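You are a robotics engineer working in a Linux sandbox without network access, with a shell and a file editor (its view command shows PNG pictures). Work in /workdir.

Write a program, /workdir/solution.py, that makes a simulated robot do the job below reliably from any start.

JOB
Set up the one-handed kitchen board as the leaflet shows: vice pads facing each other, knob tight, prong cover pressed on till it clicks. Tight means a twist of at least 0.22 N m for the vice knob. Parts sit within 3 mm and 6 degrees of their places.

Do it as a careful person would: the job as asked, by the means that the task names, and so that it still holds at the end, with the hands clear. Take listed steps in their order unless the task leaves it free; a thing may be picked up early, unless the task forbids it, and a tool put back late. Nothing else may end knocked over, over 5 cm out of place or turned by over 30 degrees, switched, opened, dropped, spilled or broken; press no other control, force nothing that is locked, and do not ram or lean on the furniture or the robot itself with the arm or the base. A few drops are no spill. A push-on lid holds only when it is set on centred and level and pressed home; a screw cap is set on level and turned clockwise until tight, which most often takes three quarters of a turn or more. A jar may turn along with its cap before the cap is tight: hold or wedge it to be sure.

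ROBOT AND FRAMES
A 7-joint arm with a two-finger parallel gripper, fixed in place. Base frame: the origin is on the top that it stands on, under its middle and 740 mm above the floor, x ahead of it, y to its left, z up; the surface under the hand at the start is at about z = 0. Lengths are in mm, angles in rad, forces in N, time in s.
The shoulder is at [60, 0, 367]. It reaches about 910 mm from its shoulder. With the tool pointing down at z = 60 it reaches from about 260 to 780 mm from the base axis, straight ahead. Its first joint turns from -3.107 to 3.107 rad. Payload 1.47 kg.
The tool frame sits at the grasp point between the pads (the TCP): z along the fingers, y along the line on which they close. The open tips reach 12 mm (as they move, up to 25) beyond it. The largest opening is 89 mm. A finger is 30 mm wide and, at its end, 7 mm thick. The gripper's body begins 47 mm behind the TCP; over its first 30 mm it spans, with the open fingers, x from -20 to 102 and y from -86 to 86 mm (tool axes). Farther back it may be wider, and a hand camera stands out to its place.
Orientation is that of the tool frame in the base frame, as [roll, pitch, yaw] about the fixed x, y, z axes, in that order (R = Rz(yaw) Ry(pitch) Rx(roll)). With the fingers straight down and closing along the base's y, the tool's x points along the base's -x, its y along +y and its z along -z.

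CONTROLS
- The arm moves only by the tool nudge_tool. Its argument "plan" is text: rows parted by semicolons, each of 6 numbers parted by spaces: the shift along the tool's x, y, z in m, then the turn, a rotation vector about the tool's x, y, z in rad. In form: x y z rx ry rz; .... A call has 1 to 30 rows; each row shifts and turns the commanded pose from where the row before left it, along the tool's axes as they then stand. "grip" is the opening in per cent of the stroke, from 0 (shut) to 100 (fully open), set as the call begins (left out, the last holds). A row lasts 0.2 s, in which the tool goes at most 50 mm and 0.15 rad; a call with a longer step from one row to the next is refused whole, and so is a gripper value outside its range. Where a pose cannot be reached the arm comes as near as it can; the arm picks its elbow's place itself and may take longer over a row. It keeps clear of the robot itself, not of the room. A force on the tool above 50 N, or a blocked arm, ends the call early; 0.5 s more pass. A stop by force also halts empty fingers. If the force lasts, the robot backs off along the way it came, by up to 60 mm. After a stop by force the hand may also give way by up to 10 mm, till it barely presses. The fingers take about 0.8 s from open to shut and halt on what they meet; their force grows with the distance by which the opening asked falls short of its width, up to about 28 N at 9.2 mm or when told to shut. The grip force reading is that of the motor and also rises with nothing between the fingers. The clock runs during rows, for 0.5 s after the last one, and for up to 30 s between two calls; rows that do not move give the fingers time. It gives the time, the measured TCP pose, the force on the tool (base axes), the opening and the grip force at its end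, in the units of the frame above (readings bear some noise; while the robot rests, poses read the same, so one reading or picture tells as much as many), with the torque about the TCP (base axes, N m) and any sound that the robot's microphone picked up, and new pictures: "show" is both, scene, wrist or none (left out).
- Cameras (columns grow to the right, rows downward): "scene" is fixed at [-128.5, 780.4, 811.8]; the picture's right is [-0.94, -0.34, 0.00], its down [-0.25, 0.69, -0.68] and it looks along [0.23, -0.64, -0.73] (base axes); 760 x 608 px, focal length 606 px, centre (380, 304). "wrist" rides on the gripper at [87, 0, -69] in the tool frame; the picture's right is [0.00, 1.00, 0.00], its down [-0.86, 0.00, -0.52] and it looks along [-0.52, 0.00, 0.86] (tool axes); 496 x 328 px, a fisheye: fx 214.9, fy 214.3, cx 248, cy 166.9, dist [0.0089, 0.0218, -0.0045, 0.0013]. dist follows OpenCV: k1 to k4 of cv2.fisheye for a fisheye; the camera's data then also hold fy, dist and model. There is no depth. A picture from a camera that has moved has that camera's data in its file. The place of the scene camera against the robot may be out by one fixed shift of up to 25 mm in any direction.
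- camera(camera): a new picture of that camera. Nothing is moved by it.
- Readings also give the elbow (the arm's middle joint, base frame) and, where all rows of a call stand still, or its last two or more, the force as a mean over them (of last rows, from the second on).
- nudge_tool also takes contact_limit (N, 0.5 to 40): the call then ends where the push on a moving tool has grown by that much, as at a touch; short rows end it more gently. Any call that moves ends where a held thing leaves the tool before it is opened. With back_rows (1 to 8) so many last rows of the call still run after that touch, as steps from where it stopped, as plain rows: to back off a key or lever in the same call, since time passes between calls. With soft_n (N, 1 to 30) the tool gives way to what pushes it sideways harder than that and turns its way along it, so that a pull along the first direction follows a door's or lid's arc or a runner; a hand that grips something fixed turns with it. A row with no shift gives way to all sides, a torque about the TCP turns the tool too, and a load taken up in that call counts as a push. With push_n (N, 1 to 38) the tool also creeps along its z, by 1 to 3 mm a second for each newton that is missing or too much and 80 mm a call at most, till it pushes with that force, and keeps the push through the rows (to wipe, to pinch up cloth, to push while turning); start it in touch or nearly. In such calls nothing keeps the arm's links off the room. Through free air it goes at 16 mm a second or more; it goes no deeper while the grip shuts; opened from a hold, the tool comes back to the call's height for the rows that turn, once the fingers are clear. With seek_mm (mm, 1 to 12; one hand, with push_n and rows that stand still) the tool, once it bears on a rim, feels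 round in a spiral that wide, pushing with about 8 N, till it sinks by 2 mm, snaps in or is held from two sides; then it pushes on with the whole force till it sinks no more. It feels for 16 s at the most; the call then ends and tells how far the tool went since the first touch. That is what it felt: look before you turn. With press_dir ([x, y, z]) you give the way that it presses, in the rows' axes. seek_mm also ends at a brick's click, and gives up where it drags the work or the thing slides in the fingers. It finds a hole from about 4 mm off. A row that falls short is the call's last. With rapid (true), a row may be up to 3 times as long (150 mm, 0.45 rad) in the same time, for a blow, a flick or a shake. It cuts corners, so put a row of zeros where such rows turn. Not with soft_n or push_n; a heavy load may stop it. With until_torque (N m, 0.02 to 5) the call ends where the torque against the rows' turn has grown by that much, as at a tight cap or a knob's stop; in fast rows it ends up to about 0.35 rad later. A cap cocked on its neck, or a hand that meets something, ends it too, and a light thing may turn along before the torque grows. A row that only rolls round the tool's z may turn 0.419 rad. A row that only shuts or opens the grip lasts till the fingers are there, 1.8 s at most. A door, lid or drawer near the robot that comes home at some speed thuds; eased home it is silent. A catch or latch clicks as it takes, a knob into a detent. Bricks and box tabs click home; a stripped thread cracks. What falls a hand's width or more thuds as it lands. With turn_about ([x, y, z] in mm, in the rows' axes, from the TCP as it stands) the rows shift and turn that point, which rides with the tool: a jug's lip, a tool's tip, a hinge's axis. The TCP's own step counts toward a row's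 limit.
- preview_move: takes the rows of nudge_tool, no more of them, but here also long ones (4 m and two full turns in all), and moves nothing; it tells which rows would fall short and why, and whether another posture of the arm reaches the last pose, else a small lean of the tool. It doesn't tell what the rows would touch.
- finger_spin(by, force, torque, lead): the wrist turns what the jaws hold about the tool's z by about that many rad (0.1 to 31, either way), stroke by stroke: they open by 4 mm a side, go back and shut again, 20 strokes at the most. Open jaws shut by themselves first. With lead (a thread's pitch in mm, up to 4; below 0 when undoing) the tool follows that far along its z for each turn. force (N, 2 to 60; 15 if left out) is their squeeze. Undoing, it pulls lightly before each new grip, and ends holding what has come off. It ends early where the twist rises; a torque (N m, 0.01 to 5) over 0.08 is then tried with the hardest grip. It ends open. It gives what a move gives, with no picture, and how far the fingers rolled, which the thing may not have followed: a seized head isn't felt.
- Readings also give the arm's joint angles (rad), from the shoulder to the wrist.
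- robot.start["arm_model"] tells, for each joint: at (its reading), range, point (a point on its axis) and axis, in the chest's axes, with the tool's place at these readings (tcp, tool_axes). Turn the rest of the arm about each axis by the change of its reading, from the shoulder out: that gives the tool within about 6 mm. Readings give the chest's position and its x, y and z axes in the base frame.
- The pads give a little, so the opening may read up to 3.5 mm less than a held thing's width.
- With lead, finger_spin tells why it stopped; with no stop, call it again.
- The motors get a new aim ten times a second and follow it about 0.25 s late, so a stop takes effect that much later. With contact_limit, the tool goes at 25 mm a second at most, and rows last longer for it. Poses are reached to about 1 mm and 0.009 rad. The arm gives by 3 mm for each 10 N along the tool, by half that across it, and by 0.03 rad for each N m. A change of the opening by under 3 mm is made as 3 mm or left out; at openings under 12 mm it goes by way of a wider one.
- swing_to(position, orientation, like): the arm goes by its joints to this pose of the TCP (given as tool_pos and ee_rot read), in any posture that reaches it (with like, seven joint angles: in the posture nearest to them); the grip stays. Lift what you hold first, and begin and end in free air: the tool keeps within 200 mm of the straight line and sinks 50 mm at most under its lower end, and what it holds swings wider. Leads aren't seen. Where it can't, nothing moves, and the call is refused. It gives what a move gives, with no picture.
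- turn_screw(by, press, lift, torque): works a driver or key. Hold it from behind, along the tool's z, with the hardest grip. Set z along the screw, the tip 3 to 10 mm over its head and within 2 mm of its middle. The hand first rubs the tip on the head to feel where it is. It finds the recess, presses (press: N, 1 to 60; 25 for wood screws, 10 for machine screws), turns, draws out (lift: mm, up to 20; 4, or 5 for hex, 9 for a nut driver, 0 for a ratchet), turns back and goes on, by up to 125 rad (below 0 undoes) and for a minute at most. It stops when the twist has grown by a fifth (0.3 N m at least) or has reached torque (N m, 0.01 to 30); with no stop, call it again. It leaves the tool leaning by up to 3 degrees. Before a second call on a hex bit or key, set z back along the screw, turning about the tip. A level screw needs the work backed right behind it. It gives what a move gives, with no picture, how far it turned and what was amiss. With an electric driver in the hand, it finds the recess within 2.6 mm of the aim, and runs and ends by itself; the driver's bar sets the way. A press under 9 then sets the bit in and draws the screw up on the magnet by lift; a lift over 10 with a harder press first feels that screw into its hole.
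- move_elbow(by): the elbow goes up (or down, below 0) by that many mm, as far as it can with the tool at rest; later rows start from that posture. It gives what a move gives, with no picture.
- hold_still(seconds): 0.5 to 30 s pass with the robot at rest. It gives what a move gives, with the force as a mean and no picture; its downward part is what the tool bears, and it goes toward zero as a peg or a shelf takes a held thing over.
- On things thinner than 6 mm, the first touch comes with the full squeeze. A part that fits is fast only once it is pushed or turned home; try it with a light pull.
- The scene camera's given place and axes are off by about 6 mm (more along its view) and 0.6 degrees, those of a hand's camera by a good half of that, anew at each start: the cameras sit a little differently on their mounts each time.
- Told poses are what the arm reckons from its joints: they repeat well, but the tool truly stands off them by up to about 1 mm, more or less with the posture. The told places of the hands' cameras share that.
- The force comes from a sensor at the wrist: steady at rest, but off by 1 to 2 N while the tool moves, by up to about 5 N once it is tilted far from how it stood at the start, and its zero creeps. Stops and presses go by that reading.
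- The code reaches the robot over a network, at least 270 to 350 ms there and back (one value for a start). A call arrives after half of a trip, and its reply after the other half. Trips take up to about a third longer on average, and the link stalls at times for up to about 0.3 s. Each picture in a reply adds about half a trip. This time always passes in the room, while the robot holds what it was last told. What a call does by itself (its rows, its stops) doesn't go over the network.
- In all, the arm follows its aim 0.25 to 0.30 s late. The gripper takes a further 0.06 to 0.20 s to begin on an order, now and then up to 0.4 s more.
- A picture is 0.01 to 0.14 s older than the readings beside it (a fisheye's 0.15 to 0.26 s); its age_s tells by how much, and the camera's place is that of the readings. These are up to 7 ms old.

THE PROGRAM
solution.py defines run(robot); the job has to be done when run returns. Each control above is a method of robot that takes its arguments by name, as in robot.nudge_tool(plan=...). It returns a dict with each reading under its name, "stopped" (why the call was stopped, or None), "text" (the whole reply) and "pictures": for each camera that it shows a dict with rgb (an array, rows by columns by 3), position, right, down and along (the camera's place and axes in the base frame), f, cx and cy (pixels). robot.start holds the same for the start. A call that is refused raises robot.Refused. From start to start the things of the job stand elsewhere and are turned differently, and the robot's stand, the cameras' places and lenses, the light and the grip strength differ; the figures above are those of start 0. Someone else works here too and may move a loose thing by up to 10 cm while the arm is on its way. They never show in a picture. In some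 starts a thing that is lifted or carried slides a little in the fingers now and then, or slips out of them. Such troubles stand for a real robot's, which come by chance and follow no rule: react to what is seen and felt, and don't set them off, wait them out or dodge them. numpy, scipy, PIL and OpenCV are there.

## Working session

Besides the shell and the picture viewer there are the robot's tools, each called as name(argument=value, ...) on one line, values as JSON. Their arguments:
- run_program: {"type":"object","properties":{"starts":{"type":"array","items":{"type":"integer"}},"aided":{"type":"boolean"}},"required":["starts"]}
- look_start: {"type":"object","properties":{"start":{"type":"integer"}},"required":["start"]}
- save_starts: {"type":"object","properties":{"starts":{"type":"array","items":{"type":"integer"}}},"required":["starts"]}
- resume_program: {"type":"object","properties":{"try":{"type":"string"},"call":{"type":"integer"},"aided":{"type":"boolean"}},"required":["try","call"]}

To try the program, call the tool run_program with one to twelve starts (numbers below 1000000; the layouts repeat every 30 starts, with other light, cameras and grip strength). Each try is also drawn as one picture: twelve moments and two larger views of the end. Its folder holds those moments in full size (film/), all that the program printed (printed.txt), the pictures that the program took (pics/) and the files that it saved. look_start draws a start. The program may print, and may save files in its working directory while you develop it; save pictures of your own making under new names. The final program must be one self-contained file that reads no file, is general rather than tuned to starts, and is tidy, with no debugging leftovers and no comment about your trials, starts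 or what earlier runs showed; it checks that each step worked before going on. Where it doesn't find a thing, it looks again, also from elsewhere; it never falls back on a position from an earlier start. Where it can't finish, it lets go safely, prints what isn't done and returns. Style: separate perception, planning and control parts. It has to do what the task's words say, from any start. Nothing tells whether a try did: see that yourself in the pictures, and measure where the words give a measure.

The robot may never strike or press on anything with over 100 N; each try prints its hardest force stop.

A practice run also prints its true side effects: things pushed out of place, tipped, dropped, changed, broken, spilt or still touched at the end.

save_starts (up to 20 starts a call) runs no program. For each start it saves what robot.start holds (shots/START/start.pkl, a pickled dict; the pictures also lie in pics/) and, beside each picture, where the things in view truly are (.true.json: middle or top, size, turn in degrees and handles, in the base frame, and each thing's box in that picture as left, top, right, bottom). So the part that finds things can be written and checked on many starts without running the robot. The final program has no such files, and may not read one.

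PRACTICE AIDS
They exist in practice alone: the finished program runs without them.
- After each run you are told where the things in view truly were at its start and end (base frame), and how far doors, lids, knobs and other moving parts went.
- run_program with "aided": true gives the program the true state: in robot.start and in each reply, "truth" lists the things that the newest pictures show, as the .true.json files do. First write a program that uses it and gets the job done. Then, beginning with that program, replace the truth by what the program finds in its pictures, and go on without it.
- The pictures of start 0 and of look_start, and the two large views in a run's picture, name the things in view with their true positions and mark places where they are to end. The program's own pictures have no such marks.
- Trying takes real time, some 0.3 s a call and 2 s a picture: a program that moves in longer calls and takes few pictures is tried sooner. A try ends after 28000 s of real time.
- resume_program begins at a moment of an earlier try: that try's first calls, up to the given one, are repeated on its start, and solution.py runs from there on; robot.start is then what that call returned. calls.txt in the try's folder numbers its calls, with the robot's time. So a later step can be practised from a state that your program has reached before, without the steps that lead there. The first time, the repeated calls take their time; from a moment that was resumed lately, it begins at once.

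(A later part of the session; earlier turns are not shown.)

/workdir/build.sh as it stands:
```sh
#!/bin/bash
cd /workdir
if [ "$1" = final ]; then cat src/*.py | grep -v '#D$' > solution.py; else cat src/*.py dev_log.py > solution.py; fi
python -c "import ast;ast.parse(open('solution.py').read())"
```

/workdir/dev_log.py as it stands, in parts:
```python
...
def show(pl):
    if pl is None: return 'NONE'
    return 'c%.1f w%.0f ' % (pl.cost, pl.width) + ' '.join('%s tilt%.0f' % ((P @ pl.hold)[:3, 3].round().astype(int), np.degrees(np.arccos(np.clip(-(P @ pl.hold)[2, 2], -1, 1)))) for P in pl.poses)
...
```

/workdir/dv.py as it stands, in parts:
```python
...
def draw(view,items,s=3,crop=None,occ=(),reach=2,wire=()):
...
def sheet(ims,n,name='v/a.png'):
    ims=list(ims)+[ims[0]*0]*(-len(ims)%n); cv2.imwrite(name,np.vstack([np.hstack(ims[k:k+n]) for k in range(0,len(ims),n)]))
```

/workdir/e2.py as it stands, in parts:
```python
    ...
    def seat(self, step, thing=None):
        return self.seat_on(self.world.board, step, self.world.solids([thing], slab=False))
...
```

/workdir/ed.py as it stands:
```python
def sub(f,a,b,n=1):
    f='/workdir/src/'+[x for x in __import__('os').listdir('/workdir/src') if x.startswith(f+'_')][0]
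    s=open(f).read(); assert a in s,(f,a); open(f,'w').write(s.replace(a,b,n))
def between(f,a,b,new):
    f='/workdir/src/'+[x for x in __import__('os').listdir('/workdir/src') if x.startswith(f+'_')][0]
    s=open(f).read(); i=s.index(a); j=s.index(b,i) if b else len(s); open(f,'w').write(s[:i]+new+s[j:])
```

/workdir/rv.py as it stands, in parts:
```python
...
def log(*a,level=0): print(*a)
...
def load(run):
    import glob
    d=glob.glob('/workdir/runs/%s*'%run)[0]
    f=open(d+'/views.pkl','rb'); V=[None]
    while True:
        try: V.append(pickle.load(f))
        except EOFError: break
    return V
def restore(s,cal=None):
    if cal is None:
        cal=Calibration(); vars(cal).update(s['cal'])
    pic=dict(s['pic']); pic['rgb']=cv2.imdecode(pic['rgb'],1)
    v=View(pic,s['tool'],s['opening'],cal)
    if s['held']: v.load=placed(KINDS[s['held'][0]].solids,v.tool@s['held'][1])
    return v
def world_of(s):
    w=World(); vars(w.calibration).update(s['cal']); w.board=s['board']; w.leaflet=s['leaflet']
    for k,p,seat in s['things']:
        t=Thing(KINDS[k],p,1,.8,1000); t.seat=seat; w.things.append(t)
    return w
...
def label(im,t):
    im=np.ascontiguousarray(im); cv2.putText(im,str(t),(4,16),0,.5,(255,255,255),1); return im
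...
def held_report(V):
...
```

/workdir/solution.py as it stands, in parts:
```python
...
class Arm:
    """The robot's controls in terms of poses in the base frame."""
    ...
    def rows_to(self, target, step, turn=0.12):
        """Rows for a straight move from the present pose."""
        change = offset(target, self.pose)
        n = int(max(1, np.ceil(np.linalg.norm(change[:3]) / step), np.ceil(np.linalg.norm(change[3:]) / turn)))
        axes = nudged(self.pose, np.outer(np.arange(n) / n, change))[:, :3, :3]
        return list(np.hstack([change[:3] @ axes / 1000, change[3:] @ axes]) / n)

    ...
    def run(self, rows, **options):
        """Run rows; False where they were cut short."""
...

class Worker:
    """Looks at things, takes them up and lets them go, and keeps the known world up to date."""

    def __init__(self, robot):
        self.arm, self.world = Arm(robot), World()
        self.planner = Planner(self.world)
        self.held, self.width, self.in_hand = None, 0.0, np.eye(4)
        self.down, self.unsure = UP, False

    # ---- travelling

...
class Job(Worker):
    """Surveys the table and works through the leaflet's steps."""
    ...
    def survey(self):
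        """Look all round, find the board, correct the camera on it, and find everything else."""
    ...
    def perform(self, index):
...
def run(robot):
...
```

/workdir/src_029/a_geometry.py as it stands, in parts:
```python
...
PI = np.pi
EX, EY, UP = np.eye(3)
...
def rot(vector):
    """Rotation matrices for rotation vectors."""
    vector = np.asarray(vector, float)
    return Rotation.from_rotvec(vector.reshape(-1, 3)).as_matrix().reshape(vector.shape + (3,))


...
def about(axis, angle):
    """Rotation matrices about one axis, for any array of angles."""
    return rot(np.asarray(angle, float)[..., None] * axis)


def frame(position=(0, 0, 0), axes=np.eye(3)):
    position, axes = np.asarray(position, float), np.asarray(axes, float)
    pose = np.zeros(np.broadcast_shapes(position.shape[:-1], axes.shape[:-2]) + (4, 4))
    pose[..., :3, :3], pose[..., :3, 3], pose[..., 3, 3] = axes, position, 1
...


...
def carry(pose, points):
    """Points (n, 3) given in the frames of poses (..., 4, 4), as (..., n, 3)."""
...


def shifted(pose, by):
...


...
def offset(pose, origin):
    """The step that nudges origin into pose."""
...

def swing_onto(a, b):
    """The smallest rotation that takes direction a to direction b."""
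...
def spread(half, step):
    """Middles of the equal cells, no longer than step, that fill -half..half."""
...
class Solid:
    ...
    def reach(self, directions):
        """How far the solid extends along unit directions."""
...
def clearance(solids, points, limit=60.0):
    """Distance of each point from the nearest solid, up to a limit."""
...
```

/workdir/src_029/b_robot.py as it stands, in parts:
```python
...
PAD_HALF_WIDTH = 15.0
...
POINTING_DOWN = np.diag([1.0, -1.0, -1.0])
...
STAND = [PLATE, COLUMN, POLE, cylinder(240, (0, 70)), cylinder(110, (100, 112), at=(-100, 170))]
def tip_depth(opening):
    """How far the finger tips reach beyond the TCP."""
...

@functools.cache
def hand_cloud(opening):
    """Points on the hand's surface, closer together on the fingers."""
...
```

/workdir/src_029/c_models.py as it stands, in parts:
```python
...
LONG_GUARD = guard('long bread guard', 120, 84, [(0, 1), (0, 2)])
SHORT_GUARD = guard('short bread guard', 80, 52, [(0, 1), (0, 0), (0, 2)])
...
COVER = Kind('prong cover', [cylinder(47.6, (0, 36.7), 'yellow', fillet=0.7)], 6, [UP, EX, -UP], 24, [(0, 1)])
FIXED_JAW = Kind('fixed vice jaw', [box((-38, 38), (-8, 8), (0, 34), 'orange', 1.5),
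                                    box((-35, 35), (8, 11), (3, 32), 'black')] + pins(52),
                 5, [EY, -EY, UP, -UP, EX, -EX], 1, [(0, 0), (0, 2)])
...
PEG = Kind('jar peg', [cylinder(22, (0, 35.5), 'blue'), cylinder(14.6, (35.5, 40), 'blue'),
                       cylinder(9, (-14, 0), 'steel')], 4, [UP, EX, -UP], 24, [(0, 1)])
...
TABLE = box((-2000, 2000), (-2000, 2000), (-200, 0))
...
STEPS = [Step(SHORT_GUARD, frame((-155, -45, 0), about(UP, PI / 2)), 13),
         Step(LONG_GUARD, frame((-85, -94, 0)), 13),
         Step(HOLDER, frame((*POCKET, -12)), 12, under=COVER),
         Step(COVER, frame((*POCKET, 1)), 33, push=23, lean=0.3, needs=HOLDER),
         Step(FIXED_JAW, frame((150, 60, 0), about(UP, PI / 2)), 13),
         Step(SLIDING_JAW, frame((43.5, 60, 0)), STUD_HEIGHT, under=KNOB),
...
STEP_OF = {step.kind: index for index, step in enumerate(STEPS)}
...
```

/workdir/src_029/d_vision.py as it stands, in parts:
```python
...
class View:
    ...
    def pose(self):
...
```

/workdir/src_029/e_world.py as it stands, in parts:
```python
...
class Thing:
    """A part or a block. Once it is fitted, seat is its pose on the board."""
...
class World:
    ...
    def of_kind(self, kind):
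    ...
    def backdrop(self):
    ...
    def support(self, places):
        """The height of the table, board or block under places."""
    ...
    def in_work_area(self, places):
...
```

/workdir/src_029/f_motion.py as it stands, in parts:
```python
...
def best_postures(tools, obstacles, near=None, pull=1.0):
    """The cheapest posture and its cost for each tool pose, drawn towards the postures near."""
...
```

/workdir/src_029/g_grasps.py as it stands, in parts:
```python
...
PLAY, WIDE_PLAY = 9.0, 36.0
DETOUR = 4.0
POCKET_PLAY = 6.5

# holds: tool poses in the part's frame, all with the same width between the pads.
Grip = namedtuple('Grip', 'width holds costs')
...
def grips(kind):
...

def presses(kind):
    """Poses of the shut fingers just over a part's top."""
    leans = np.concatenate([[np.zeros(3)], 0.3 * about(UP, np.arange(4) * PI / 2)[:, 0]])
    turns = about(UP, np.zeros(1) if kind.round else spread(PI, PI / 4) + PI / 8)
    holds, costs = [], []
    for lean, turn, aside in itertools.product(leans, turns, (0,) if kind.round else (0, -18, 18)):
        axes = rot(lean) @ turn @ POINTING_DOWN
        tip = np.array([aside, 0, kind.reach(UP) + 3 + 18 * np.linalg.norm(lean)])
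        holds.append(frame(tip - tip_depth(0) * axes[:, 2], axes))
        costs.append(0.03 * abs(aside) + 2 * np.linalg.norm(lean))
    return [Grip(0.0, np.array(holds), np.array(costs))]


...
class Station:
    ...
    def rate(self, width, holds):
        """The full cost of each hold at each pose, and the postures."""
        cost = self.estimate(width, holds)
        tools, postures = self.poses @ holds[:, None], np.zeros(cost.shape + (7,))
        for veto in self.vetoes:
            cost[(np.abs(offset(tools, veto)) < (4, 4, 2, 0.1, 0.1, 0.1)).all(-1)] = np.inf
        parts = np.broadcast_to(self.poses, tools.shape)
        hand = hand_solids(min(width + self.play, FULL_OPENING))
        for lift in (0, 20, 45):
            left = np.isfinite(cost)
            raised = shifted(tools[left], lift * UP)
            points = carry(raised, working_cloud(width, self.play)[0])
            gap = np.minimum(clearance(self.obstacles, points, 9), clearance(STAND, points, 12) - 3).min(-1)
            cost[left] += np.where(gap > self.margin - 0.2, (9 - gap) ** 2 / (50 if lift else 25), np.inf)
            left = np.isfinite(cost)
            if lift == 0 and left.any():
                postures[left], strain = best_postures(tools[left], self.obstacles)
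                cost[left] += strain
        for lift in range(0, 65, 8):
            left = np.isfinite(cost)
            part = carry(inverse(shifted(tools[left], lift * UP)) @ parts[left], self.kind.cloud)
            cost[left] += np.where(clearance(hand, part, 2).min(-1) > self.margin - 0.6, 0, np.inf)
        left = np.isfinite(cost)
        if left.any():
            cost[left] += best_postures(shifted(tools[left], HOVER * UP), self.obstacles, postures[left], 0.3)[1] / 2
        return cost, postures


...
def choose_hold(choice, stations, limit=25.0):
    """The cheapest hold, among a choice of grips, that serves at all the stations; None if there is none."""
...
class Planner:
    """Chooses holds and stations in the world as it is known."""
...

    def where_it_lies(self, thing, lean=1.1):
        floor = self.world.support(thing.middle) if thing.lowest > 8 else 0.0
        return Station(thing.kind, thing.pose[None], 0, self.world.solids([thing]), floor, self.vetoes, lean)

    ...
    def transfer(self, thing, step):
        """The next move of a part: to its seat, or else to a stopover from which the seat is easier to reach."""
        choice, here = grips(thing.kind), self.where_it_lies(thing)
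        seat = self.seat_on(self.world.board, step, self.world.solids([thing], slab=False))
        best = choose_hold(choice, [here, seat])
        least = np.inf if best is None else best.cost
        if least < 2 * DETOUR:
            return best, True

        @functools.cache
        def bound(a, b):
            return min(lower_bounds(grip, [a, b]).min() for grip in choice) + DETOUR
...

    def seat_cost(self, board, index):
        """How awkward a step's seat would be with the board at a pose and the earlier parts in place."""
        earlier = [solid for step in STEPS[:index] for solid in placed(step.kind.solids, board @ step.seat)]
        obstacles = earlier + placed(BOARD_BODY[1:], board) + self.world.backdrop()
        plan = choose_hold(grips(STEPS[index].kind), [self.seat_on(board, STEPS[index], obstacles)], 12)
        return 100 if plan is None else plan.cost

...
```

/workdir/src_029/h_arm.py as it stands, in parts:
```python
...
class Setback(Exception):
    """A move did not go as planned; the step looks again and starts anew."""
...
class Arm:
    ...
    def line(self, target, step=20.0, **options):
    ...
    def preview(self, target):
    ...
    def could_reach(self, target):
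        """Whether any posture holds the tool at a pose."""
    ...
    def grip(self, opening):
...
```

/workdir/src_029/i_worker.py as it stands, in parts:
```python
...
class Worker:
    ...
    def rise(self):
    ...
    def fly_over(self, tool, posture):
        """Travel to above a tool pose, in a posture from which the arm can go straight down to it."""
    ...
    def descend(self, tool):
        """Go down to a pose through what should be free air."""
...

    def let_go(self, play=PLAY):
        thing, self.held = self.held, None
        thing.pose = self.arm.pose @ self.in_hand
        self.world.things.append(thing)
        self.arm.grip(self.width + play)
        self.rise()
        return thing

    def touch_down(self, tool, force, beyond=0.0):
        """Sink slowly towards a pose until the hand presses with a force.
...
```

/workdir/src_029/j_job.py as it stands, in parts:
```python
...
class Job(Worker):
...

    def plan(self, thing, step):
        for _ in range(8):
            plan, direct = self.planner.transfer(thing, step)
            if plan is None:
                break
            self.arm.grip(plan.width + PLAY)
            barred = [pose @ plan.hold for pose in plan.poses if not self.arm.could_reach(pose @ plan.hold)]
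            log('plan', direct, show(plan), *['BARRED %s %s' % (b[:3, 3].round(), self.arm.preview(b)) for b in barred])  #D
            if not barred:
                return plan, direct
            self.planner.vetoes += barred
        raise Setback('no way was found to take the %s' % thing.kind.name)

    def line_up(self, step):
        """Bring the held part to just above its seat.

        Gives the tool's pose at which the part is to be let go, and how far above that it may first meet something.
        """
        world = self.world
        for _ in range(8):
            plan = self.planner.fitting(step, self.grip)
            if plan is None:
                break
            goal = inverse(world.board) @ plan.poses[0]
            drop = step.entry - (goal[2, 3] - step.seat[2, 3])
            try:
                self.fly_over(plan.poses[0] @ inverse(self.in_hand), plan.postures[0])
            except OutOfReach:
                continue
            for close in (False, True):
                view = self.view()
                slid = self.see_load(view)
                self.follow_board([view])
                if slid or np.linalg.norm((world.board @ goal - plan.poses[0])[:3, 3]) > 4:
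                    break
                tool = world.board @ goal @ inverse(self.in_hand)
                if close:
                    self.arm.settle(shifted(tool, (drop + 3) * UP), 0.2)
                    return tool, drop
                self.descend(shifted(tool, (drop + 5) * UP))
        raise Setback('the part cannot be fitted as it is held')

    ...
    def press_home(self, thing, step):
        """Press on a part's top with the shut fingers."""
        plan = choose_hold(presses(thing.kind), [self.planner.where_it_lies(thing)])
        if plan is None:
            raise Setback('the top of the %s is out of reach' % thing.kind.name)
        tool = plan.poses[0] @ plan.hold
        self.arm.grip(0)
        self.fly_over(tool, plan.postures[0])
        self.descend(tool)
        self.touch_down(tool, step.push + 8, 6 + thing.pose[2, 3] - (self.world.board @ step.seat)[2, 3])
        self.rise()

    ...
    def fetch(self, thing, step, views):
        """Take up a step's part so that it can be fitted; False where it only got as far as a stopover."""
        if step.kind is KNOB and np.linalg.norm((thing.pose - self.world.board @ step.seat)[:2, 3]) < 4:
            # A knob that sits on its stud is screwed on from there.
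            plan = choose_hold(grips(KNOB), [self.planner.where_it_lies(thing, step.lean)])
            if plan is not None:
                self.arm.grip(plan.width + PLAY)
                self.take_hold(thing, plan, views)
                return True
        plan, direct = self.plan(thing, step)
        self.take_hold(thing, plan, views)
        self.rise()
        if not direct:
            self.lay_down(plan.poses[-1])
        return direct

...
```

```bash
cd /workdir && python - <<'E'
from ed import *
between('g',"def presses(kind):","@functools.cache\ndef working_cloud",'''def presses(kind, up=UP, leans=(0.3,)):
    """Poses of the shut fingers just over the top of a part that lies with a direction up."""
    level, turns = swing_onto(UP, up), about(UP, np.arange(8) * PI / 4)
    points = kind.cloud @ level
    tilts = np.concatenate([[np.zeros(3)]] + [lean * turns[:, 0] for lean in leans])
    axes = (rot(tilts)[:, None] @ turns @ POINTING_DOWN).reshape(-1, 3, 3)
    lowest = np.clip(-10 * axes[:, 2], -1, 1) * (PAD_HALF_WIDTH, 7.5, 0) + tip_depth(0) * UP
    holds, costs = [], []
    for aside in (0,) if kind.round else (0, -22, 22):
        spot = (kind.centre + aside * EX) @ level
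        spot[2] = points[np.linalg.norm((points - spot)[:, :2], axis=1) < 17, 2].max() + PRESS_GAP
        holds.append(frame(axes=level) @ frame(spot - (axes @ lowest[..., None])[..., 0], axes))
        costs.append(0.03 * abs(aside) + 2 * np.repeat(np.linalg.norm(tilts, axis=1), len(turns)))
    return Grip(0.0, np.concatenate(holds), np.concatenate(costs))


''')
sub('g',"POCKET_PLAY = 6.5\n","POCKET_PLAY = 6.5\nPRESS_GAP = 4.0\n")
sub('j',"choose_hold(presses(thing.kind), [","choose_hold([presses(thing.kind)], [")
sub('j',"self.touch_down(tool, step.push + 8, 6 + thing.pose","self.touch_down(tool, step.push + 8, PRESS_GAP + 3 + thing.pose")
sub('g','''        choice, here = grips(thing.kind), self.where_it_lies(thing)
''','''        if self.roofed(thing):
            return None, False
        choice, here = grips(thing.kind), self.where_it_lies(thing)
''')
sub('g','''    def where_it_lies(self''','''    def roofed(self, thing):
        """Whether a part would strike the robot's stand or the leaflet on its way up."""
        points = carry(shifted(thing.pose, np.outer((20, 45, 70, 95), UP)), thing.kind.cloud)
        return clearance(STAND + self.world.backdrop(), points, 1).min() < 0

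    def where_it_lies(self''')
sub('g','''    def seat_cost(self''','''    def ways_out(self, thing):
        """Level shifts along which a part can slide to where it has more room, the best first."""
        world, points = self.world, carry(thing.pose, thing.kind.cloud)
        walls = [solid for solid in world.solids([thing]) + STAND if solid.reach(UP) > thing.lowest + 3]
        lengths = np.arange(0, 130, 10)
        shifts = about(UP, spread(PI, PI / 18))[:, None, 0] * lengths[:, None]
        gaps = clearance(walls, points + shifts[..., None, :], 35).min(-1)
        places = thing.middle + shifts
        free = (gaps > min(gaps[0, 0], 2) - 1.5) & (world.support(places) == world.support(thing.middle))
        free = np.logical_and.accumulate(free & world.in_work_area(places), 1)
        room = gaps + 0.5 * clearance(STAND + world.backdrop(), places * (1, 1, 0) + 85 * UP, 80) - 0.08 * lengths
        gains = np.where(free, room - room[0, 0], -np.inf)
        order = np.argsort(-gains.max(1))
        return [shifts[k, gains[k].argmax()] for k in order if gains[k].max() > 0]

    def dragging(self, thing):
        """How to draw a part out from where it cannot be gripped, or None.

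        Gives the pose of the shut fingers just over the part, their shift, and the posture at the end of it.
        """
        choice = presses(thing.kind, thing.pose[2, :3], (0.35, 0.7, 1.0, 1.3))
        tools, solids, hand = thing.pose @ choice.holds, self.world.solids([thing]), hand_cloud(0)

        def gaps(poses, obstacles):
            return clearance(obstacles, carry(poses, hand), 8).min(-1)

        def hindrance(poses):
            gap = gaps(shifted(poses, -PRESS_GAP * UP), solids + STAND + [TABLE])
            return np.where(gap > 1, (8 - gap) ** 2 / 25, np.inf)

        costs = choice.costs + hindrance(tools) + np.where(gaps(tools, thing.solids) > 1.5, 0, np.inf)
        tools, costs = tools[np.isfinite(costs)], costs[np.isfinite(costs)]
        starts, strain = best_postures(tools, solids)
        rows = [k for k in np.argsort(costs + strain)[:40] if np.isfinite(strain[k])]
        for shift in self.ways_out(thing) if rows else ():
            way = np.r_[np.outer(np.linspace(0, 1, 8), shift), shift + np.outer((20, 45, 70, 95), UP)]
            poses = shifted(tools[rows, None], way)
            ends, total = best_postures(poses[:, 7], solids, starts[rows])
            total += costs[rows] + hindrance(poses).max(1) + np.where(gaps(poses, thing.solids).min(1) > 1, 0, np.inf)
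            for veto in self.vetoes:
                total[(np.abs(offset(poses[:, 7], veto)) < VETO_SPAN).all(-1)] = np.inf
            if np.isfinite(total.min()):
                return poses[total.argmin(), 0], shift, ends[total.argmin()]
        return None

    def seat_cost(self''')
sub('g',"< (4, 4, 2, 0.1, 0.1, 0.1)).all(-1)] = np.inf","< VETO_SPAN).all(-1)] = np.inf")
sub('g',"PRESS_GAP = 4.0\n","PRESS_GAP = 4.0\nVETO_SPAN = np.array([4, 4, 2, 0.1, 0.1, 0.1])\n")
sub('i','''    def let_go(self''','''    def drag_out(self, thing):
        """Press on a part that the fingers cannot get round, and draw it into the open."""
        arm, found = self.arm, self.planner.dragging(thing)
        if found is None:
            raise Setback('no way was found to take the %s' % thing.kind.name)
        tool, shift, posture = found
        log('drag', tool[:3, 3], tool[:3, 2], shift)  #D
        arm.grip(0)
        self.fly_over(shifted(tool, shift), posture)
        self.descend(shifted(tool, shift))
        if arm.line(tool, 4, contact_limit=6):
            arm.line(shifted(tool, -(PRESS_GAP + 6) * UP), 0.9, contact_limit=4)
            log('   pressed', offset(arm.pose, tool), arm.force)  #D
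            arm.line(shifted(arm.pose, shift), 4, contact_limit=12)
            log('   dragged', offset(arm.pose, tool), arm.force)  #D
            thing.pose = shifted(thing.pose, (arm.pose - tool)[:3, 3] * (1, 1, 0))
            arm.line(shifted(arm.pose, (tool[2, 3] - arm.pose[2, 3]) * UP))
        arm.line(shifted(tool, shift), 4, contact_limit=12)
        self.rise()

    def let_go(self''')
between('j',"    def plan(self, thing, step):","    def line_up(self",'''    def plan(self, thing, step):
        """A part's next move as the robot confirms it can make it, or None; and whether it leads to the seat."""
        for _ in range(8):
            plan, direct = self.planner.transfer(thing, step)
            if plan is None:
                break
            self.arm.grip(plan.width + PLAY)
            barred = [pose @ plan.hold for pose in plan.poses if not self.arm.could_reach(pose @ plan.hold)]
            log('plan', direct, show(plan), *['BARRED %s %s' % (b[:3, 3].round(), self.arm.preview(b)) for b in barred])  #D
            if not barred:
                return plan, direct
            self.planner.vetoes += barred
        return None, False

''')
sub('j','''        plan, direct = self.plan(thing, step)
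        self.take_hold''','''        plan, direct = self.plan(thing, step)
        if plan is None:
            self.drag_out(thing)
            return False
        self.take_hold''')
sub('j',"False where it only got as far as a stopover.","False where it only got to a better place on the way.")
E
cat > q.py <<'E'
from rv import *
V=load('029_start40')
w=world_of(V[31]); t=w.of_kind(SHORT_GUARD)[0]
P=Planner(w)
for it in range(3):
    t0=time.time(); pl,d=P.transfer(t,STEPS[0]); print('transfer',pl and pl.cost,d,time.time()-t0,P.roofed(t))
    if pl: break
    print(np.array(P.ways_out(t)))
    t0=time.time(); r=P.dragging(t); print(r,time.time()-t0)
    t.pose=shifted(t.pose,r[1])
for K in (COVER,PEG,LONG_GUARD,SHORT_GUARD,FIXED_JAW):
    st=STEPS[STEP_OF[K]]; th=Thing(K,w.board@st.seat)
    t0=time.time(); pl=choose_hold([presses(K)],[P.where_it_lies(th)]); print(K.name,pl and (pl.cost,pl.hold[:3,3],pl.hold[:3,2]),time.time()-t0)
E
OMP_NUM_THREADS=1 python q.py
```

```text
transfer None True 2.092411518096924 False
[[106.252  28.47    0.   ]
 [ 18.126   8.452   0.   ]
 [ 29.886   2.615   0.   ]
 [  8.192   5.736   0.   ]
 [  7.071   7.071   0.   ]
 [  5.736   8.192   0.   ]
 [  4.226   9.063   0.   ]
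 [  2.588   9.659   0.   ]]
(array([[  0.273,   0.962,   0.   , 217.142],
       [  0.962,  -0.273,  -0.   , 225.161],
       [ -0.   ,   0.   ,  -1.   ,  61.018],
       [  0.   ,   0.   ,   0.   ,   1.   ]]), array([106.252,  28.47 ,   0.   ]), array([ 1.07 ,  0.342, -0.233,  2.597,  0.356,  0.224, -0.792])) 0.23199081420898438
transfer 4.008753826261959 False 1.2157423496246338 False
prong cover (np.float64(0.03204364032593922), array([ 0.   ,  0.   , 64.959]), array([ 0.,  0., -1.])) 0.05866646766662598
jar peg (np.float64(0.9945703391836465), array([ 0.003,  0.003, 69.392]), array([-0.209, -0.209, -0.955])) 0.11647748947143555
long bread guard (np.float64(0.9880536374547314), array([ 0.003, -0.003, 49.392]), array([-0.209,  0.209, -0.955])) 0.040252685546875
short bread guard (np.float64(0.19612149412816976), array([-0.   ,  0.   , 48.259]), array([ 0.,  0., -1.])) 0.04241323471069336
fixed vice jaw (np.float64(0.03675113580276647), array([-0.   ,  3.134, 62.259]), array([ 0.,  0., -1.])) 0.04215121269226074
```

```bash
cd /workdir && ./build.sh
```

```text
(no output)
```

resume_program(try="029_start40", call=99, aided=true)

```text
start 40: the program ran to its end; ended at 2043 s after 891 calls; force stops 0; side effects: none; picture: runs/030_start40/film.png
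truly, at the start (base frame, mm): long bread guard middle [375.0, 287.0, 17.0], turned 102.0 degrees; short bread guard middle [46.0, 247.0, 20.0], turned 9.0 degrees; prong holder middle [161.0, 451.0, 23.0], turned 77.0 degrees; fixed vice jaw middle [69.0, 430.0, 10.0], turned -164.0 degrees; sliding vice jaw middle [328.0, -204.0, 17.0], turned -90.0 degrees; jar peg middle [423.0, -171.0, 27.0], turned 9.0 degrees; jar peg middle [300.0, -329.0, 27.0], turned -133.0 degrees; jar peg middle [430.0, -246.0, 27.0], turned -52.0 degrees; prong cover middle [326.0, 505.0, 19.0], turned 121.0 degrees; vice knob middle [200.0, -374.0, 14.0], turned 122.0 degrees; leaflet middle [569.0, 40.0, 133.0], turned -90.0 degrees; one-handed kitchen board middle [290.0, 40.0, 26.0], turned -90.0 degrees; parts block middle [215.0, -245.0, 10.0], turned -90.0 degrees
truly, at the end (base frame, mm): long bread guard middle [209.0, 130.0, 32.0], turned 87.0 degrees; short bread guard middle [261.0, 198.0, 32.0], turned -3.0 degrees; fixed vice jaw middle [352.0, -110.0, 39.0], turned 177.0 degrees; sliding vice jaw middle [357.0, -6.0, 45.0], turned -93.0 degrees; jar peg middle [246.0, -73.0, 41.0], turned 21.0 degrees; jar peg middle [210.0, -2.0, 41.0], turned -46.0 degrees; jar peg middle [290.0, -6.0, 41.0], turned -22.0 degrees; prong cover middle [358.0, 133.0, 48.0], turned 27.0 degrees; vice knob middle [358.0, 18.0, 53.0], turned -78.0 degrees; one-handed kitchen board middle [299.0, 41.0, 26.0], turned -93.0 degrees; parts block middle [215.0, -245.0, 10.0], turned -90.0 degrees; leaflet middle [569.0, 40.0, 133.0], turned -90.0 degrees
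The board is set up.
```

```bash
cd /workdir; sed -n '1,/==== step long/p' runs/030_start40/log0.txt | cut -c1-200
```

```text
  51   296  19 calibrated 8 0.9911190053285968 [298.434  40.839  27.432] [-0.458  0.021  1.794 -0.005  0.002 -0.003]
  51   296  19 admit parts block [ 214.9 -245.9   10.1] [0. 0. 1.] q0.99 a0.83 p6275
  51   296  19 admit parts block [146.9 302.6   9.8] [-0.  0.  1.] q0.80 a0.69 p12190
  51   296  19 admit long bread guard [374.6 287.8  20.2] [-0.01 -0.03  1.  ] q1.00 a0.93 p2775
  51   296  19 admit short bread guard [195.1 221.9  12. ] [-0. -0. -1.] q0.80 a0.70 p1193
  51   296  19 admit prong holder [160.3 450.6  13.4] [ 0. -0.  1.] q0.90 a0.88 p1025
  51   296  19 admit prong cover [325.7 504.   18.2] [0. 0. 1.] q0.94 a0.72 p1463
  51   296  19 admit sliding vice jaw [ 328.1 -224.4   11.9] [ 0. -0.  1.] q0.98 a0.81 p4020
  51   296  19 admit fixed vice jaw [ 67.3 434.1   7.6] [-0. -1. -0.] q0.95 a0.65 p1711
  51   296  19 admit jar peg [ 422.9 -171.4   31.2] [ 0. -0.  1.] q1.00 a0.82 p1556
  51   296  19 admit jar peg [ 299.  -330.4   31.3] [-0. -0.  1.] q0.96 a0.75 p613
  51   296  19 admit jar peg [ 430.4 -246.8   31.2] [0. 0. 1.] q0.92 a0.76 p707
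  51   296  19 admit vice knob [ 199.5 -375.3   18.5] [-0. -0.  1.] q0.83 a0.66 p778
  51   296  19 ==== step short bread guard
  60   341  22 admit short bread guard [195.4 222.3  11.9] [-0. -0. -1.] q0.68 a0.73 p3927
  60   341  22 drag [173.637 219.357  61.202] [ 0. -0. -1.] [106.252  28.47    0.   ]
  70   382  22    cut: stopped in row 8: the force on the tool changed by as much as was aske [173.1 219.   57.3] [0.1 0.2 0.5]
  70   382  22    pressed [-0.537 -0.357 -3.902  0.002 -0.001 -0.004] [0.1 0.2 0.5]
  71   388  22    dragged [106.763  29.343  -3.802   0.002  -0.001   0.003] [-0.1  0.   0.4]
  74   393  22 ==== step short bread guard
  85   413  25 admit short bread guard [201.  223.2  12. ] [-0.  0. -1.] q0.85 a0.76 p6007
  98   448  28 admit short bread guard [200.8 223.1  11.9] [-0. -0. -1.] q0.82 a0.68 p4225
  98   448  28 drag [222.562 226.222  61.158] [-0.  0. -1.] [106.252  28.47    0.   ]
 109   490  28    cut: stopped in row 7: the force on the tool changed by as much as was aske [222.5 226.8  57.1] [ 0.4 -0.3  0.5]
 109   490  28    pressed [-0.062  0.578 -4.058 -0.007  0.001  0.001] [ 0.4 -0.3  0.5]
 110   497  28    dragged [106.738  27.878  -3.958  -0.007   0.001   0.001] [ 0.  -0.6  0.1]
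 113   501  28 ==== step short bread guard
 122   516  31 admit short bread guard [204.6 224.2  11.8] [ 0. -0. -1.] q0.80 a0.75 p3387
 135   542  34 admit short bread guard [205.  224.   11.9] [-0. -0. -1.] q0.86 a0.63 p5590
 135   542  34 drag [226.762 227.161  61.164] [ 0. -0. -1.] [96.593 25.882  0.   ]
 147   571  34    cut: stopped in row 8: the force on the tool changed by as much as was aske [226.  227.1  57.3] [ 0.1 -0.4  1.1]
 147   571  34    pressed [-0.762 -0.061 -3.864 -0.001 -0.003  0.002] [ 0.1 -0.4  1.1]
 148   577  34    dragged [96.838 23.839 -4.764 -0.001 -0.002  0.002] [ 0.1 -0.1  0.2]
 151   581  34 ==== step short bread guard
 162   601  37 admit short bread guard [209.5 225.7  11.7] [-0.  0. -1.] q0.86 a0.78 p3564
 175   627  40 admit short bread guard [209.8 225.4  11.8] [ 0.  0. -1.] q0.86 a0.74 p4108
 175   627  40 drag [231.52  228.625  61.09 ] [ 0. -0. -1.] [96.593 25.882  0.   ]
 183   662  40    cut: stopped in row 9: the force on the tool changed by as much as was aske [231.9 228.8  57.2] [-0.3 -0.1  1. ]
 183   662  40    pressed [ 0.38   0.175 -3.89  -0.003  0.001 -0.001] [-0.3 -0.1  1. ]
 184   668  40    dragged [96.48  27.975 -4.49  -0.003  0.001 -0.001] [-0.1 -0.3  0.3]
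 187   672  40 ==== step short bread guard
 196   686  43 admit short bread guard [212.1 226.   11.8] [ 0. -0. -1.] q0.81 a0.76 p3743
 208   711  46 admit short bread guard [212.1 226.   11.8] [-0. -0. -1.] q0.84 a0.72 p4048
 208   711  46 drag [233.832 229.237  61.078] [-0.  0. -1.] [86.933 23.294  0.   ]
 219   747  46    cut: stopped in row 6: the force on the tool changed by as much as was aske [233.7 230.   56.9] [ 0.2 -0.4  0.7]
 219   747  46    pressed [-0.132  0.763 -4.178  0.001 -0.005 -0.002] [ 0.2 -0.4  0.7]
 220   753  46    dragged [87.568 24.263 -4.178  0.003 -0.002  0.   ] [-0.4 -0.5  0.2]
 223   757  46 ==== step short bread guard
 232   772  49 admit short bread guard [214.3 226.2  11.6] [-0.   -0.01 -1.  ] q0.75 a0.79 p3516
 244   795  52 admit short bread guard [214.2 226.1  11.7] [-0. -0. -1.] q0.83 a0.72 p3984
 244   795  52 drag [235.932 229.333  60.976] [ 0. -0. -1.] [86.933 23.294  0.   ]
 255   832  52    cut: stopped in row 8: the force on the tool changed by as much as was aske [235.8 229.4  57.2] [-0.1 -0.6  0.9]
 255   832  52    pressed [-0.132  0.067 -3.776  0.002  0.001 -0.006] [-0.1 -0.6  0.9]
 256   837  52    dragged [87.368 22.567 -3.576  0.002  0.001 -0.006] [ 0.  -0.4  0.3]
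 259   841  52 ==== step short bread guard
 269   858  55 admit short bread guard [216.8 227.3  12.3] [-0.01  0.   -1.  ] q0.69 a0.69 p3787
 280   880  58 admit short bread guard [217.  226.9  12. ] [ 0. -0. -1.] q0.87 a0.73 p5033
 281   898  58 plan False c5.6 w80 [217 229  30] tilt30 [ 449 -411   30] tilt30
 285   905  59    pre-grasp q0.98 a0.87 [ 0.072 -0.234 -0.154 -0.     0.    -0.002]
 294   922  59    gripped 80.0 27.9 [ 0.283 -0.052 -0.43  -0.     0.001 -0.   ] [-0.52 -0.76  0.67]
 301   935  60    in hand a0.71 [ 1.206  0.245  2.397 -0.001  0.     0.001]
 303   938  61    in hand a0.71 
 309   949  62    in hand a0.73 
 310   953  62    cut: stopped in row 13: the force on the tool changed by as much as was ask [ 449.2 -411.    31.5] [ 0.9 -0.6  0.4]
 310   953  62    touch [ 0.61  -0.613 -0.219 -0.     0.006  0.   ] [0.16 0.08 0.61] False
 312   957  62 ==== step short bread guard
 325   979  65 admit short bread guard [ 447.5 -410.3   11.7] [ 0.  0. -1.] q0.88 a0.79 p5613
 326   986  65 plan False c3.8 w12 [ 440 -429   32] tilt30 [  40 -408   60] tilt60
 332   995  66    pre-grasp q1.00 a0.77 [ 0.223  0.174 -0.041  0.    -0.    -0.001]
 335  1005  66    gripped 12.0 28.0 [ 0.28   0.032  0.248 -0.001 -0.    -0.002] [ 0.01 -0.09 -0.39]
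 340  1016  67    in hand a0.00 
 343  1024  68    in hand a0.00 
 344  1028  68    cut: stopped in row 12: the force on the tool changed by as much as was ask [  38.7 -408.    59.4] [-2.1 -0.7 -0.3]
 344  1028  68    touch [-0.993  0.226 -0.414  0.001 -0.002  0.001] [-0.21 -0.02  0.72] False
 346  1032  68 ==== step short bread guard
 357  1050  71 admit short bread guard [  57.3 -415.7   39.7] [1. 0. 0.] q0.88 a0.81 p5203
 358  1055  71 plan True c2.8 w12 [  80 -425   54] tilt60 [275 197  60] tilt30
 362  1062  72    pre-grasp q0.98 a0.83 [ 0.468 -0.219 -0.031 -0.     0.    -0.005]
 366  1071  72    gripped 12.0 27.7 [ 0.233  0.033  0.214 -0.003 -0.002 -0.001] [ 1.19 -0.6  -0.42]
 371  1083  73    in hand a0.12 
 371  1083  73 board 1.0 187 1.0 [ 0.003 -0.081  0.39   0.    -0.    -0.   ]
 377  1093  74    in hand a0.17 
 377  1093  74 board 1.0 165 1.0 [-0.343 -0.291  0.014  0.    -0.    -0.001]
 381  1099  74    lined up [-0.103 -0.334 15.786 -0.005 -0.003  0.004]
 382  1104  74    cut: stopped in row 24: the force on the tool changed by as much as was ask [274.5 197.   60.3] [2.5 1.3 1.1]
 382  1104  74    touch [-0.303  0.166  0.186  0.001 -0.001  0.001] [1.7 1.8 1.1] False
 387  1112  76 board 0.99 296 0.99 [ 0.113  0.174 -0.147  0.    -0.     0.   ]
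 387  1112  76 inspect short bread guard q0.97 a0.89 [-0.497 -0.121  0.13  -0.004  0.001  0.   ]
 387  1112  76 ==== step long bread guard
```

```bash
cd /workdir && python - <<'E'
from ed import *
sub('i','''            arm.line(shifted(arm.pose, shift), 4, contact_limit=12)
''','''            press = arm.rows_to(shifted(arm.pose, -DRAG_FORCE / Arm.STIFFNESS * UP), 1.2)
            arm.run(press + arm.rows_to(shifted(arm.pose, shift), 4.5), contact_limit=DRAG_FORCE + 10)
''')
sub('i','''class Worker:
    """Looks at things, takes them up and lets them go, and keeps the known world up to date."""
''','''DRAG_FORCE = 7.0


class Worker:
    """Looks at things, takes them up and lets them go, and keeps the known world up to date."""
''')
E
cat > dev_short.py <<'E'
def _work(self):
    self.survey()
    for index in ONLY:
        while index not in self.done and self.attempts[index] < 6:
            self.perform(index)
Job.work = _work
E
./build.sh; echo "ONLY=[0]" >> solution.py; cat dev_short.py >> solution.py
```

```text
(no output)
```

resume_program(try="029_start40", call=99, aided=true)

```text
start 40: the program ran to its end; ended at 687 s after 221 calls; force stops 0; side effects: none; picture: runs/031_start40/film.png
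truly, at the start (base frame, mm): long bread guard middle [375.0, 287.0, 17.0], turned 102.0 degrees; short bread guard middle [46.0, 247.0, 20.0], turned 9.0 degrees; prong holder middle [161.0, 451.0, 23.0], turned 77.0 degrees; fixed vice jaw middle [69.0, 430.0, 10.0], turned -164.0 degrees; sliding vice jaw middle [328.0, -204.0, 17.0], turned -90.0 degrees; jar peg middle [423.0, -171.0, 27.0], turned 9.0 degrees; jar peg middle [300.0, -329.0, 27.0], turned -133.0 degrees; jar peg middle [430.0, -246.0, 27.0], turned -52.0 degrees; prong cover middle [326.0, 505.0, 19.0], turned 121.0 degrees; vice knob middle [200.0, -374.0, 14.0], turned 122.0 degrees; leaflet middle [569.0, 40.0, 133.0], turned -90.0 degrees; one-handed kitchen board middle [290.0, 40.0, 26.0], turned -90.0 degrees; parts block middle [215.0, -245.0, 10.0], turned -90.0 degrees
truly, at the end (base frame, mm): long bread guard middle [375.0, 287.0, 17.0], turned 102.0 degrees; short bread guard middle [261.0, 198.0, 32.0], turned -3.0 degrees; prong holder middle [161.0, 451.0, 23.0], turned 77.0 degrees; fixed vice jaw middle [69.0, 430.0, 10.0], turned -164.0 degrees; sliding vice jaw middle [328.0, -204.0, 17.0], turned -90.0 degrees; jar peg middle [423.0, -171.0, 27.0], turned 9.0 degrees; jar peg middle [300.0, -329.0, 27.0], turned -133.0 degrees; jar peg middle [430.0, -246.0, 27.0], turned -52.0 degrees; prong cover middle [326.0, 505.0, 19.0], turned 121.0 degrees; vice knob middle [200.0, -374.0, 14.0], turned 122.0 degrees; parts block middle [147.0, 304.0, 10.0], turned -83.0 degrees; one-handed kitchen board middle [299.0, 41.0, 26.0], turned -93.0 degrees; leaflet middle [569.0, 40.0, 133.0], turned -90.0 degrees
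Not done: long bread guard (it is not in its place).
Not done: prong holder (it is not in its place).
Not done: prong cover (it is not in its place).
Not done: fixed vice jaw (it is not in its place).
Not done: sliding vice jaw (it is not in its place).
Not done: vice knob (it is not in its place).
Not done: jar peg (it is not in its place).
Not done: jar peg (it is not in its place).
Not done: jar peg (it is not in its place).
```

```bash
cd /workdir; sed -n '/==== step/,$p' runs/031_start40/log0.txt | cut -c1-200
```

```text
  49   292  19 ==== step short bread guard
  58   338  22 admit short bread guard [195.3 222.3  11.8] [ 0.  0. -1.] q0.73 a0.74 p3629
  58   338  22 drag [173.5   219.336  61.107] [-0.  0. -1.] [106.252  28.47    0.   ]
  73   387  22    pressed [-1.2    0.364 -4.207 -0.007  0.001 -0.002] [0.  0.  0.4]
  74   393  22    dragged [105.     29.764  -4.407  -0.006   0.003  -0.002] [-0.1 -0.1  0.2]
  77   398  22 ==== step short bread guard
  86   413  25 admit short bread guard [197.  222.4  11.8] [ 0. -0. -1.] q0.85 a0.78 p6024
  99   448  28 admit short bread guard [197.  222.2  11.9] [-0. -0. -1.] q0.83 a0.68 p4014
  99   448  28 drag [175.246 219.25   61.202] [-0.  0. -1.] [106.252  28.47    0.   ]
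 111   488  28    cut: stopped in row 7: the force on the tool changed by as much as was aske [174.9 218.6  57. ] [ 0.  -0.4  1.2]
 111   488  28    pressed [-0.346 -0.65  -4.202  0.002  0.     0.005] [ 0.  -0.4  1.2]
 112   495  28    dragged [107.354  29.05   -4.302   0.003   0.002   0.005] [-1.4 -0.2  6.4]
 115   499  28 ==== step short bread guard
 126   519  31 admit short bread guard [300.4 252.1  11.5] [ 0. -0. -1.] q0.87 a0.76 p5690
 127   526  31 plan False c4.0 w12 [320 255  32] tilt30 [  40 -408   60] tilt60
 132   537  32    pre-grasp q1.00 a0.84 [-0.215  0.122 -0.034 -0.     0.     0.001]
 136   548  32    gripped 12.0 28.2 [ 0.432  0.055 -0.141 -0.004  0.005  0.   ] [ 0.65 -0.62  1.07]
 142   561  33    in hand a0.00 
 148   573  34    in hand a0.00 
 149   577  34    cut: stopped in row 12: the force on the tool changed by as much as was ask [  39.1 -408.8   59.9] [-1.9 -0.1 -0.2]
 149   577  34    touch [-0.815 -0.378 -0.236  0.002 -0.001  0.003] [-0.14  0.28  1.1 ] False
 151   581  34 ==== step short bread guard
 162   599  37 admit short bread guard [  58.5 -416.9   39.5] [-1.  0.  0.] q0.87 a0.82 p5324
 163   603  37 plan True c2.7 w12 [  81 -426   54] tilt60 [275 197  60] tilt30
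 167   610  38    pre-grasp q1.00 a0.79 [ 0.249  0.003 -0.02  -0.001  0.    -0.006]
 169   618  38    gripped 12.0 28.5 [0.058 0.385 0.65  0.002 0.    0.005] [ 1.02 -0.38 -0.41]
 174   628  39    in hand a0.08 [-1.217  0.349  5.911  0.     0.032 -0.   ]
 174   628  39 board 1.0 187 1.0 [-0.294 -0.167  0.173  0.    -0.    -0.   ]
 177   632  40    in hand a0.01 
 177   632  40 board 1.0 187 1.0 [ 0.309  0.093  0.05   0.    -0.    -0.   ]
 183   642  41    in hand a0.11 
 183   642  41 board 1.0 191 1.0 [-0.358  0.096 -0.093  0.    -0.    -0.001]
 187   647  41    lined up [ 0.085  0.817 15.509  0.002  0.001  0.002]
 188   650  41    cut: stopped in row 10: the force on the tool changed by as much as was ask [280.  197.9  76.4] [ 1.  -0.4  0.8]
 188   650  41    touch [ 0.385  0.617 12.509  0.001  0.01   0.003] [0.2 0.1 0.7] False
 192   656  42    in hand a0.01 
 192   656  42 board 1.0 187 1.0 [ 0.475 -0.242  0.13  -0.    -0.     0.001]
 198   666  43    in hand a0.10 
 198   666  43 board 1.0 173 1.0 [-0.266  0.086 -0.153 -0.     0.    -0.001]
 202   671  43    lined up [ 0.47   0.327 15.389 -0.003 -0.001  0.005]
 203   676  43    cut: stopped in row 23: the force on the tool changed by as much as was ask [278.3 197.6  63.7] [ 0.8 -0.5  0.2]
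 203   676  43    touch [-0.63   0.427  0.189 -0.003  0.006  0.   ] [ 0.  -0.1  0.2] False
 208   684  45 board 1.0 300 1.0 [ 0.156 -0.054  0.032 -0.     0.     0.001]
 208   684  45 inspect short bread guard q0.97 a0.88 [-0.085  0.392  0.028 -0.006 -0.    -0.001]
 209   686  45 END cpu 108 [298.361  40.581  27.727]
```

```bash
cd /workdir && sed -n 155,176p runs/031_start40/calls.txt | cut -c1-250; ls runs/031_start40; cat > q.py <<'E'
from rv import *
V=load('031_start40')
ims=[]
for k in (33,34,39,40,41,43):
    v=restore(V[k]); ims.append(label(draw(v,[v.load],2),k))
sheet([cv2.resize(i,None,fx=.66,fy=.66) for i in ims],2)
held_report(V)
E
OMP_NUM_THREADS=1 python q.py
```

```text
155 335.2 s swing_to
156 336.6 s swing_to
157 337.7 s nudge_tool
158 355.3 s nudge_tool
159 357.8 s swing_to
160 360.3 s swing_to
161 362.8 s swing_to
162 365.2 s swing_to
163 365.6 s preview_move
164 366.6 s nudge_tool
165 367.7 s nudge_tool
166 368.8 s nudge_tool
167 372.9 s nudge_tool
168 373.9 s nudge_tool
169 375.0 s nudge_tool
170 376.1 s nudge_tool
171 377.2 s nudge_tool
172 383.6 s nudge_tool
173 386.9 s nudge_tool
174 393.1 s nudge_tool
175 394.3 s nudge_tool
176 395.5 s nudge_tool
calls.txt
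film
film.png
log0.txt
log1.txt
pics
printed.txt
solution.py
views.pkl
-- 33 short brea true in tool [ 8.9  0.1 23.2] est [ 9.7  0.  23.5] tilt true 89 est 90.0 z 144
   34 short brea true in tool [ 9.1 -0.8 23.6] est [ 9.7  0.  23.5] tilt true 89 est 89.7 z 68
-- 39 short brea true in tool [ 2.1 -0.5 36.1] est [ 2.5 -0.  32. ] tilt true 2 est 0.1 z 129
   40 short brea true in tool [ 2.4  0.  36.7] est [ 1.1  0.4 38. ] tilt true 0 est 0.0 z 134
   41 short brea true in tool [ 2.3  0.1 36.2] est [ 1.1  0.4 38. ] tilt true 1 est 0.1 z 82
   42 short brea true in tool [ 2.8 -0.2 36.8] est [ 1.7  0.3 37.2] tilt true 1 est 0.3 z 134
   43 short brea true in tool [ 2.8  0.3 35.8] est [ 1.7  0.3 37.2] tilt true 1 est 0.6 z 81
```

View /workdir/v/a.png

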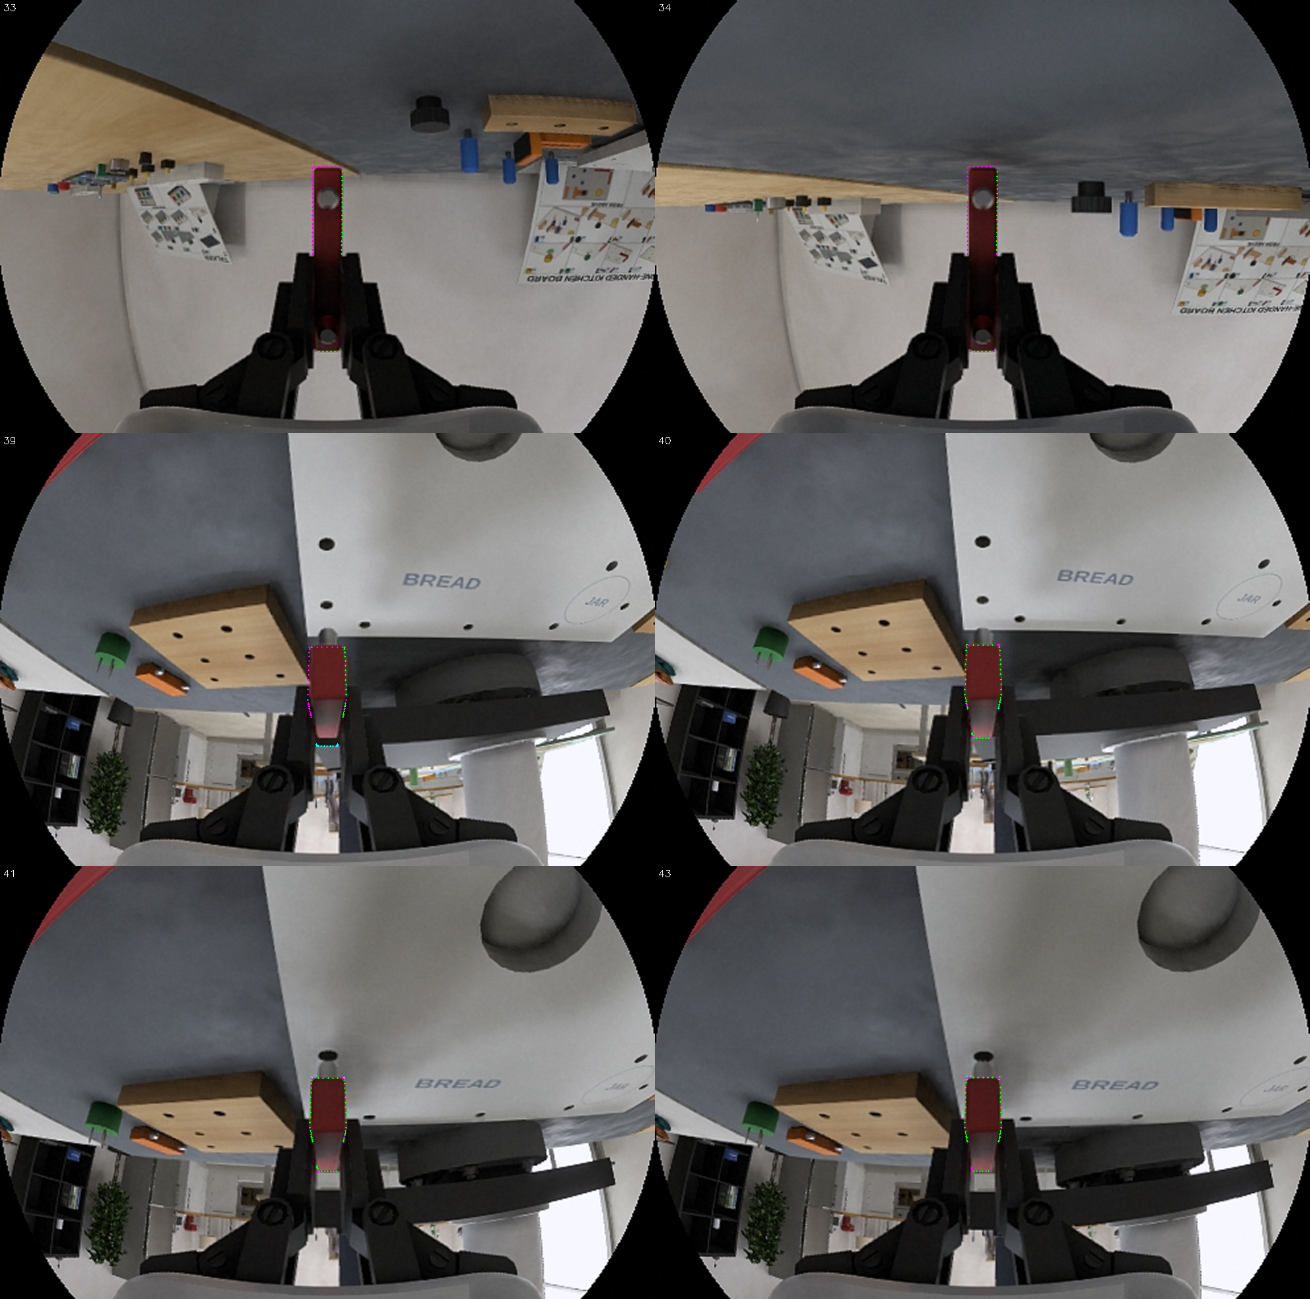

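```bash
cd /workdir && cat > solution.py <<'E'
def run(robot):
    print(robot.start['text'])
    for k in range(3):
        r = robot.nudge_tool(plan='0 0 0.001 0 0 0')
        print(r['tool_pos'], r['ft_force'], r['stopped'])
E
```

```text
(no output)
```

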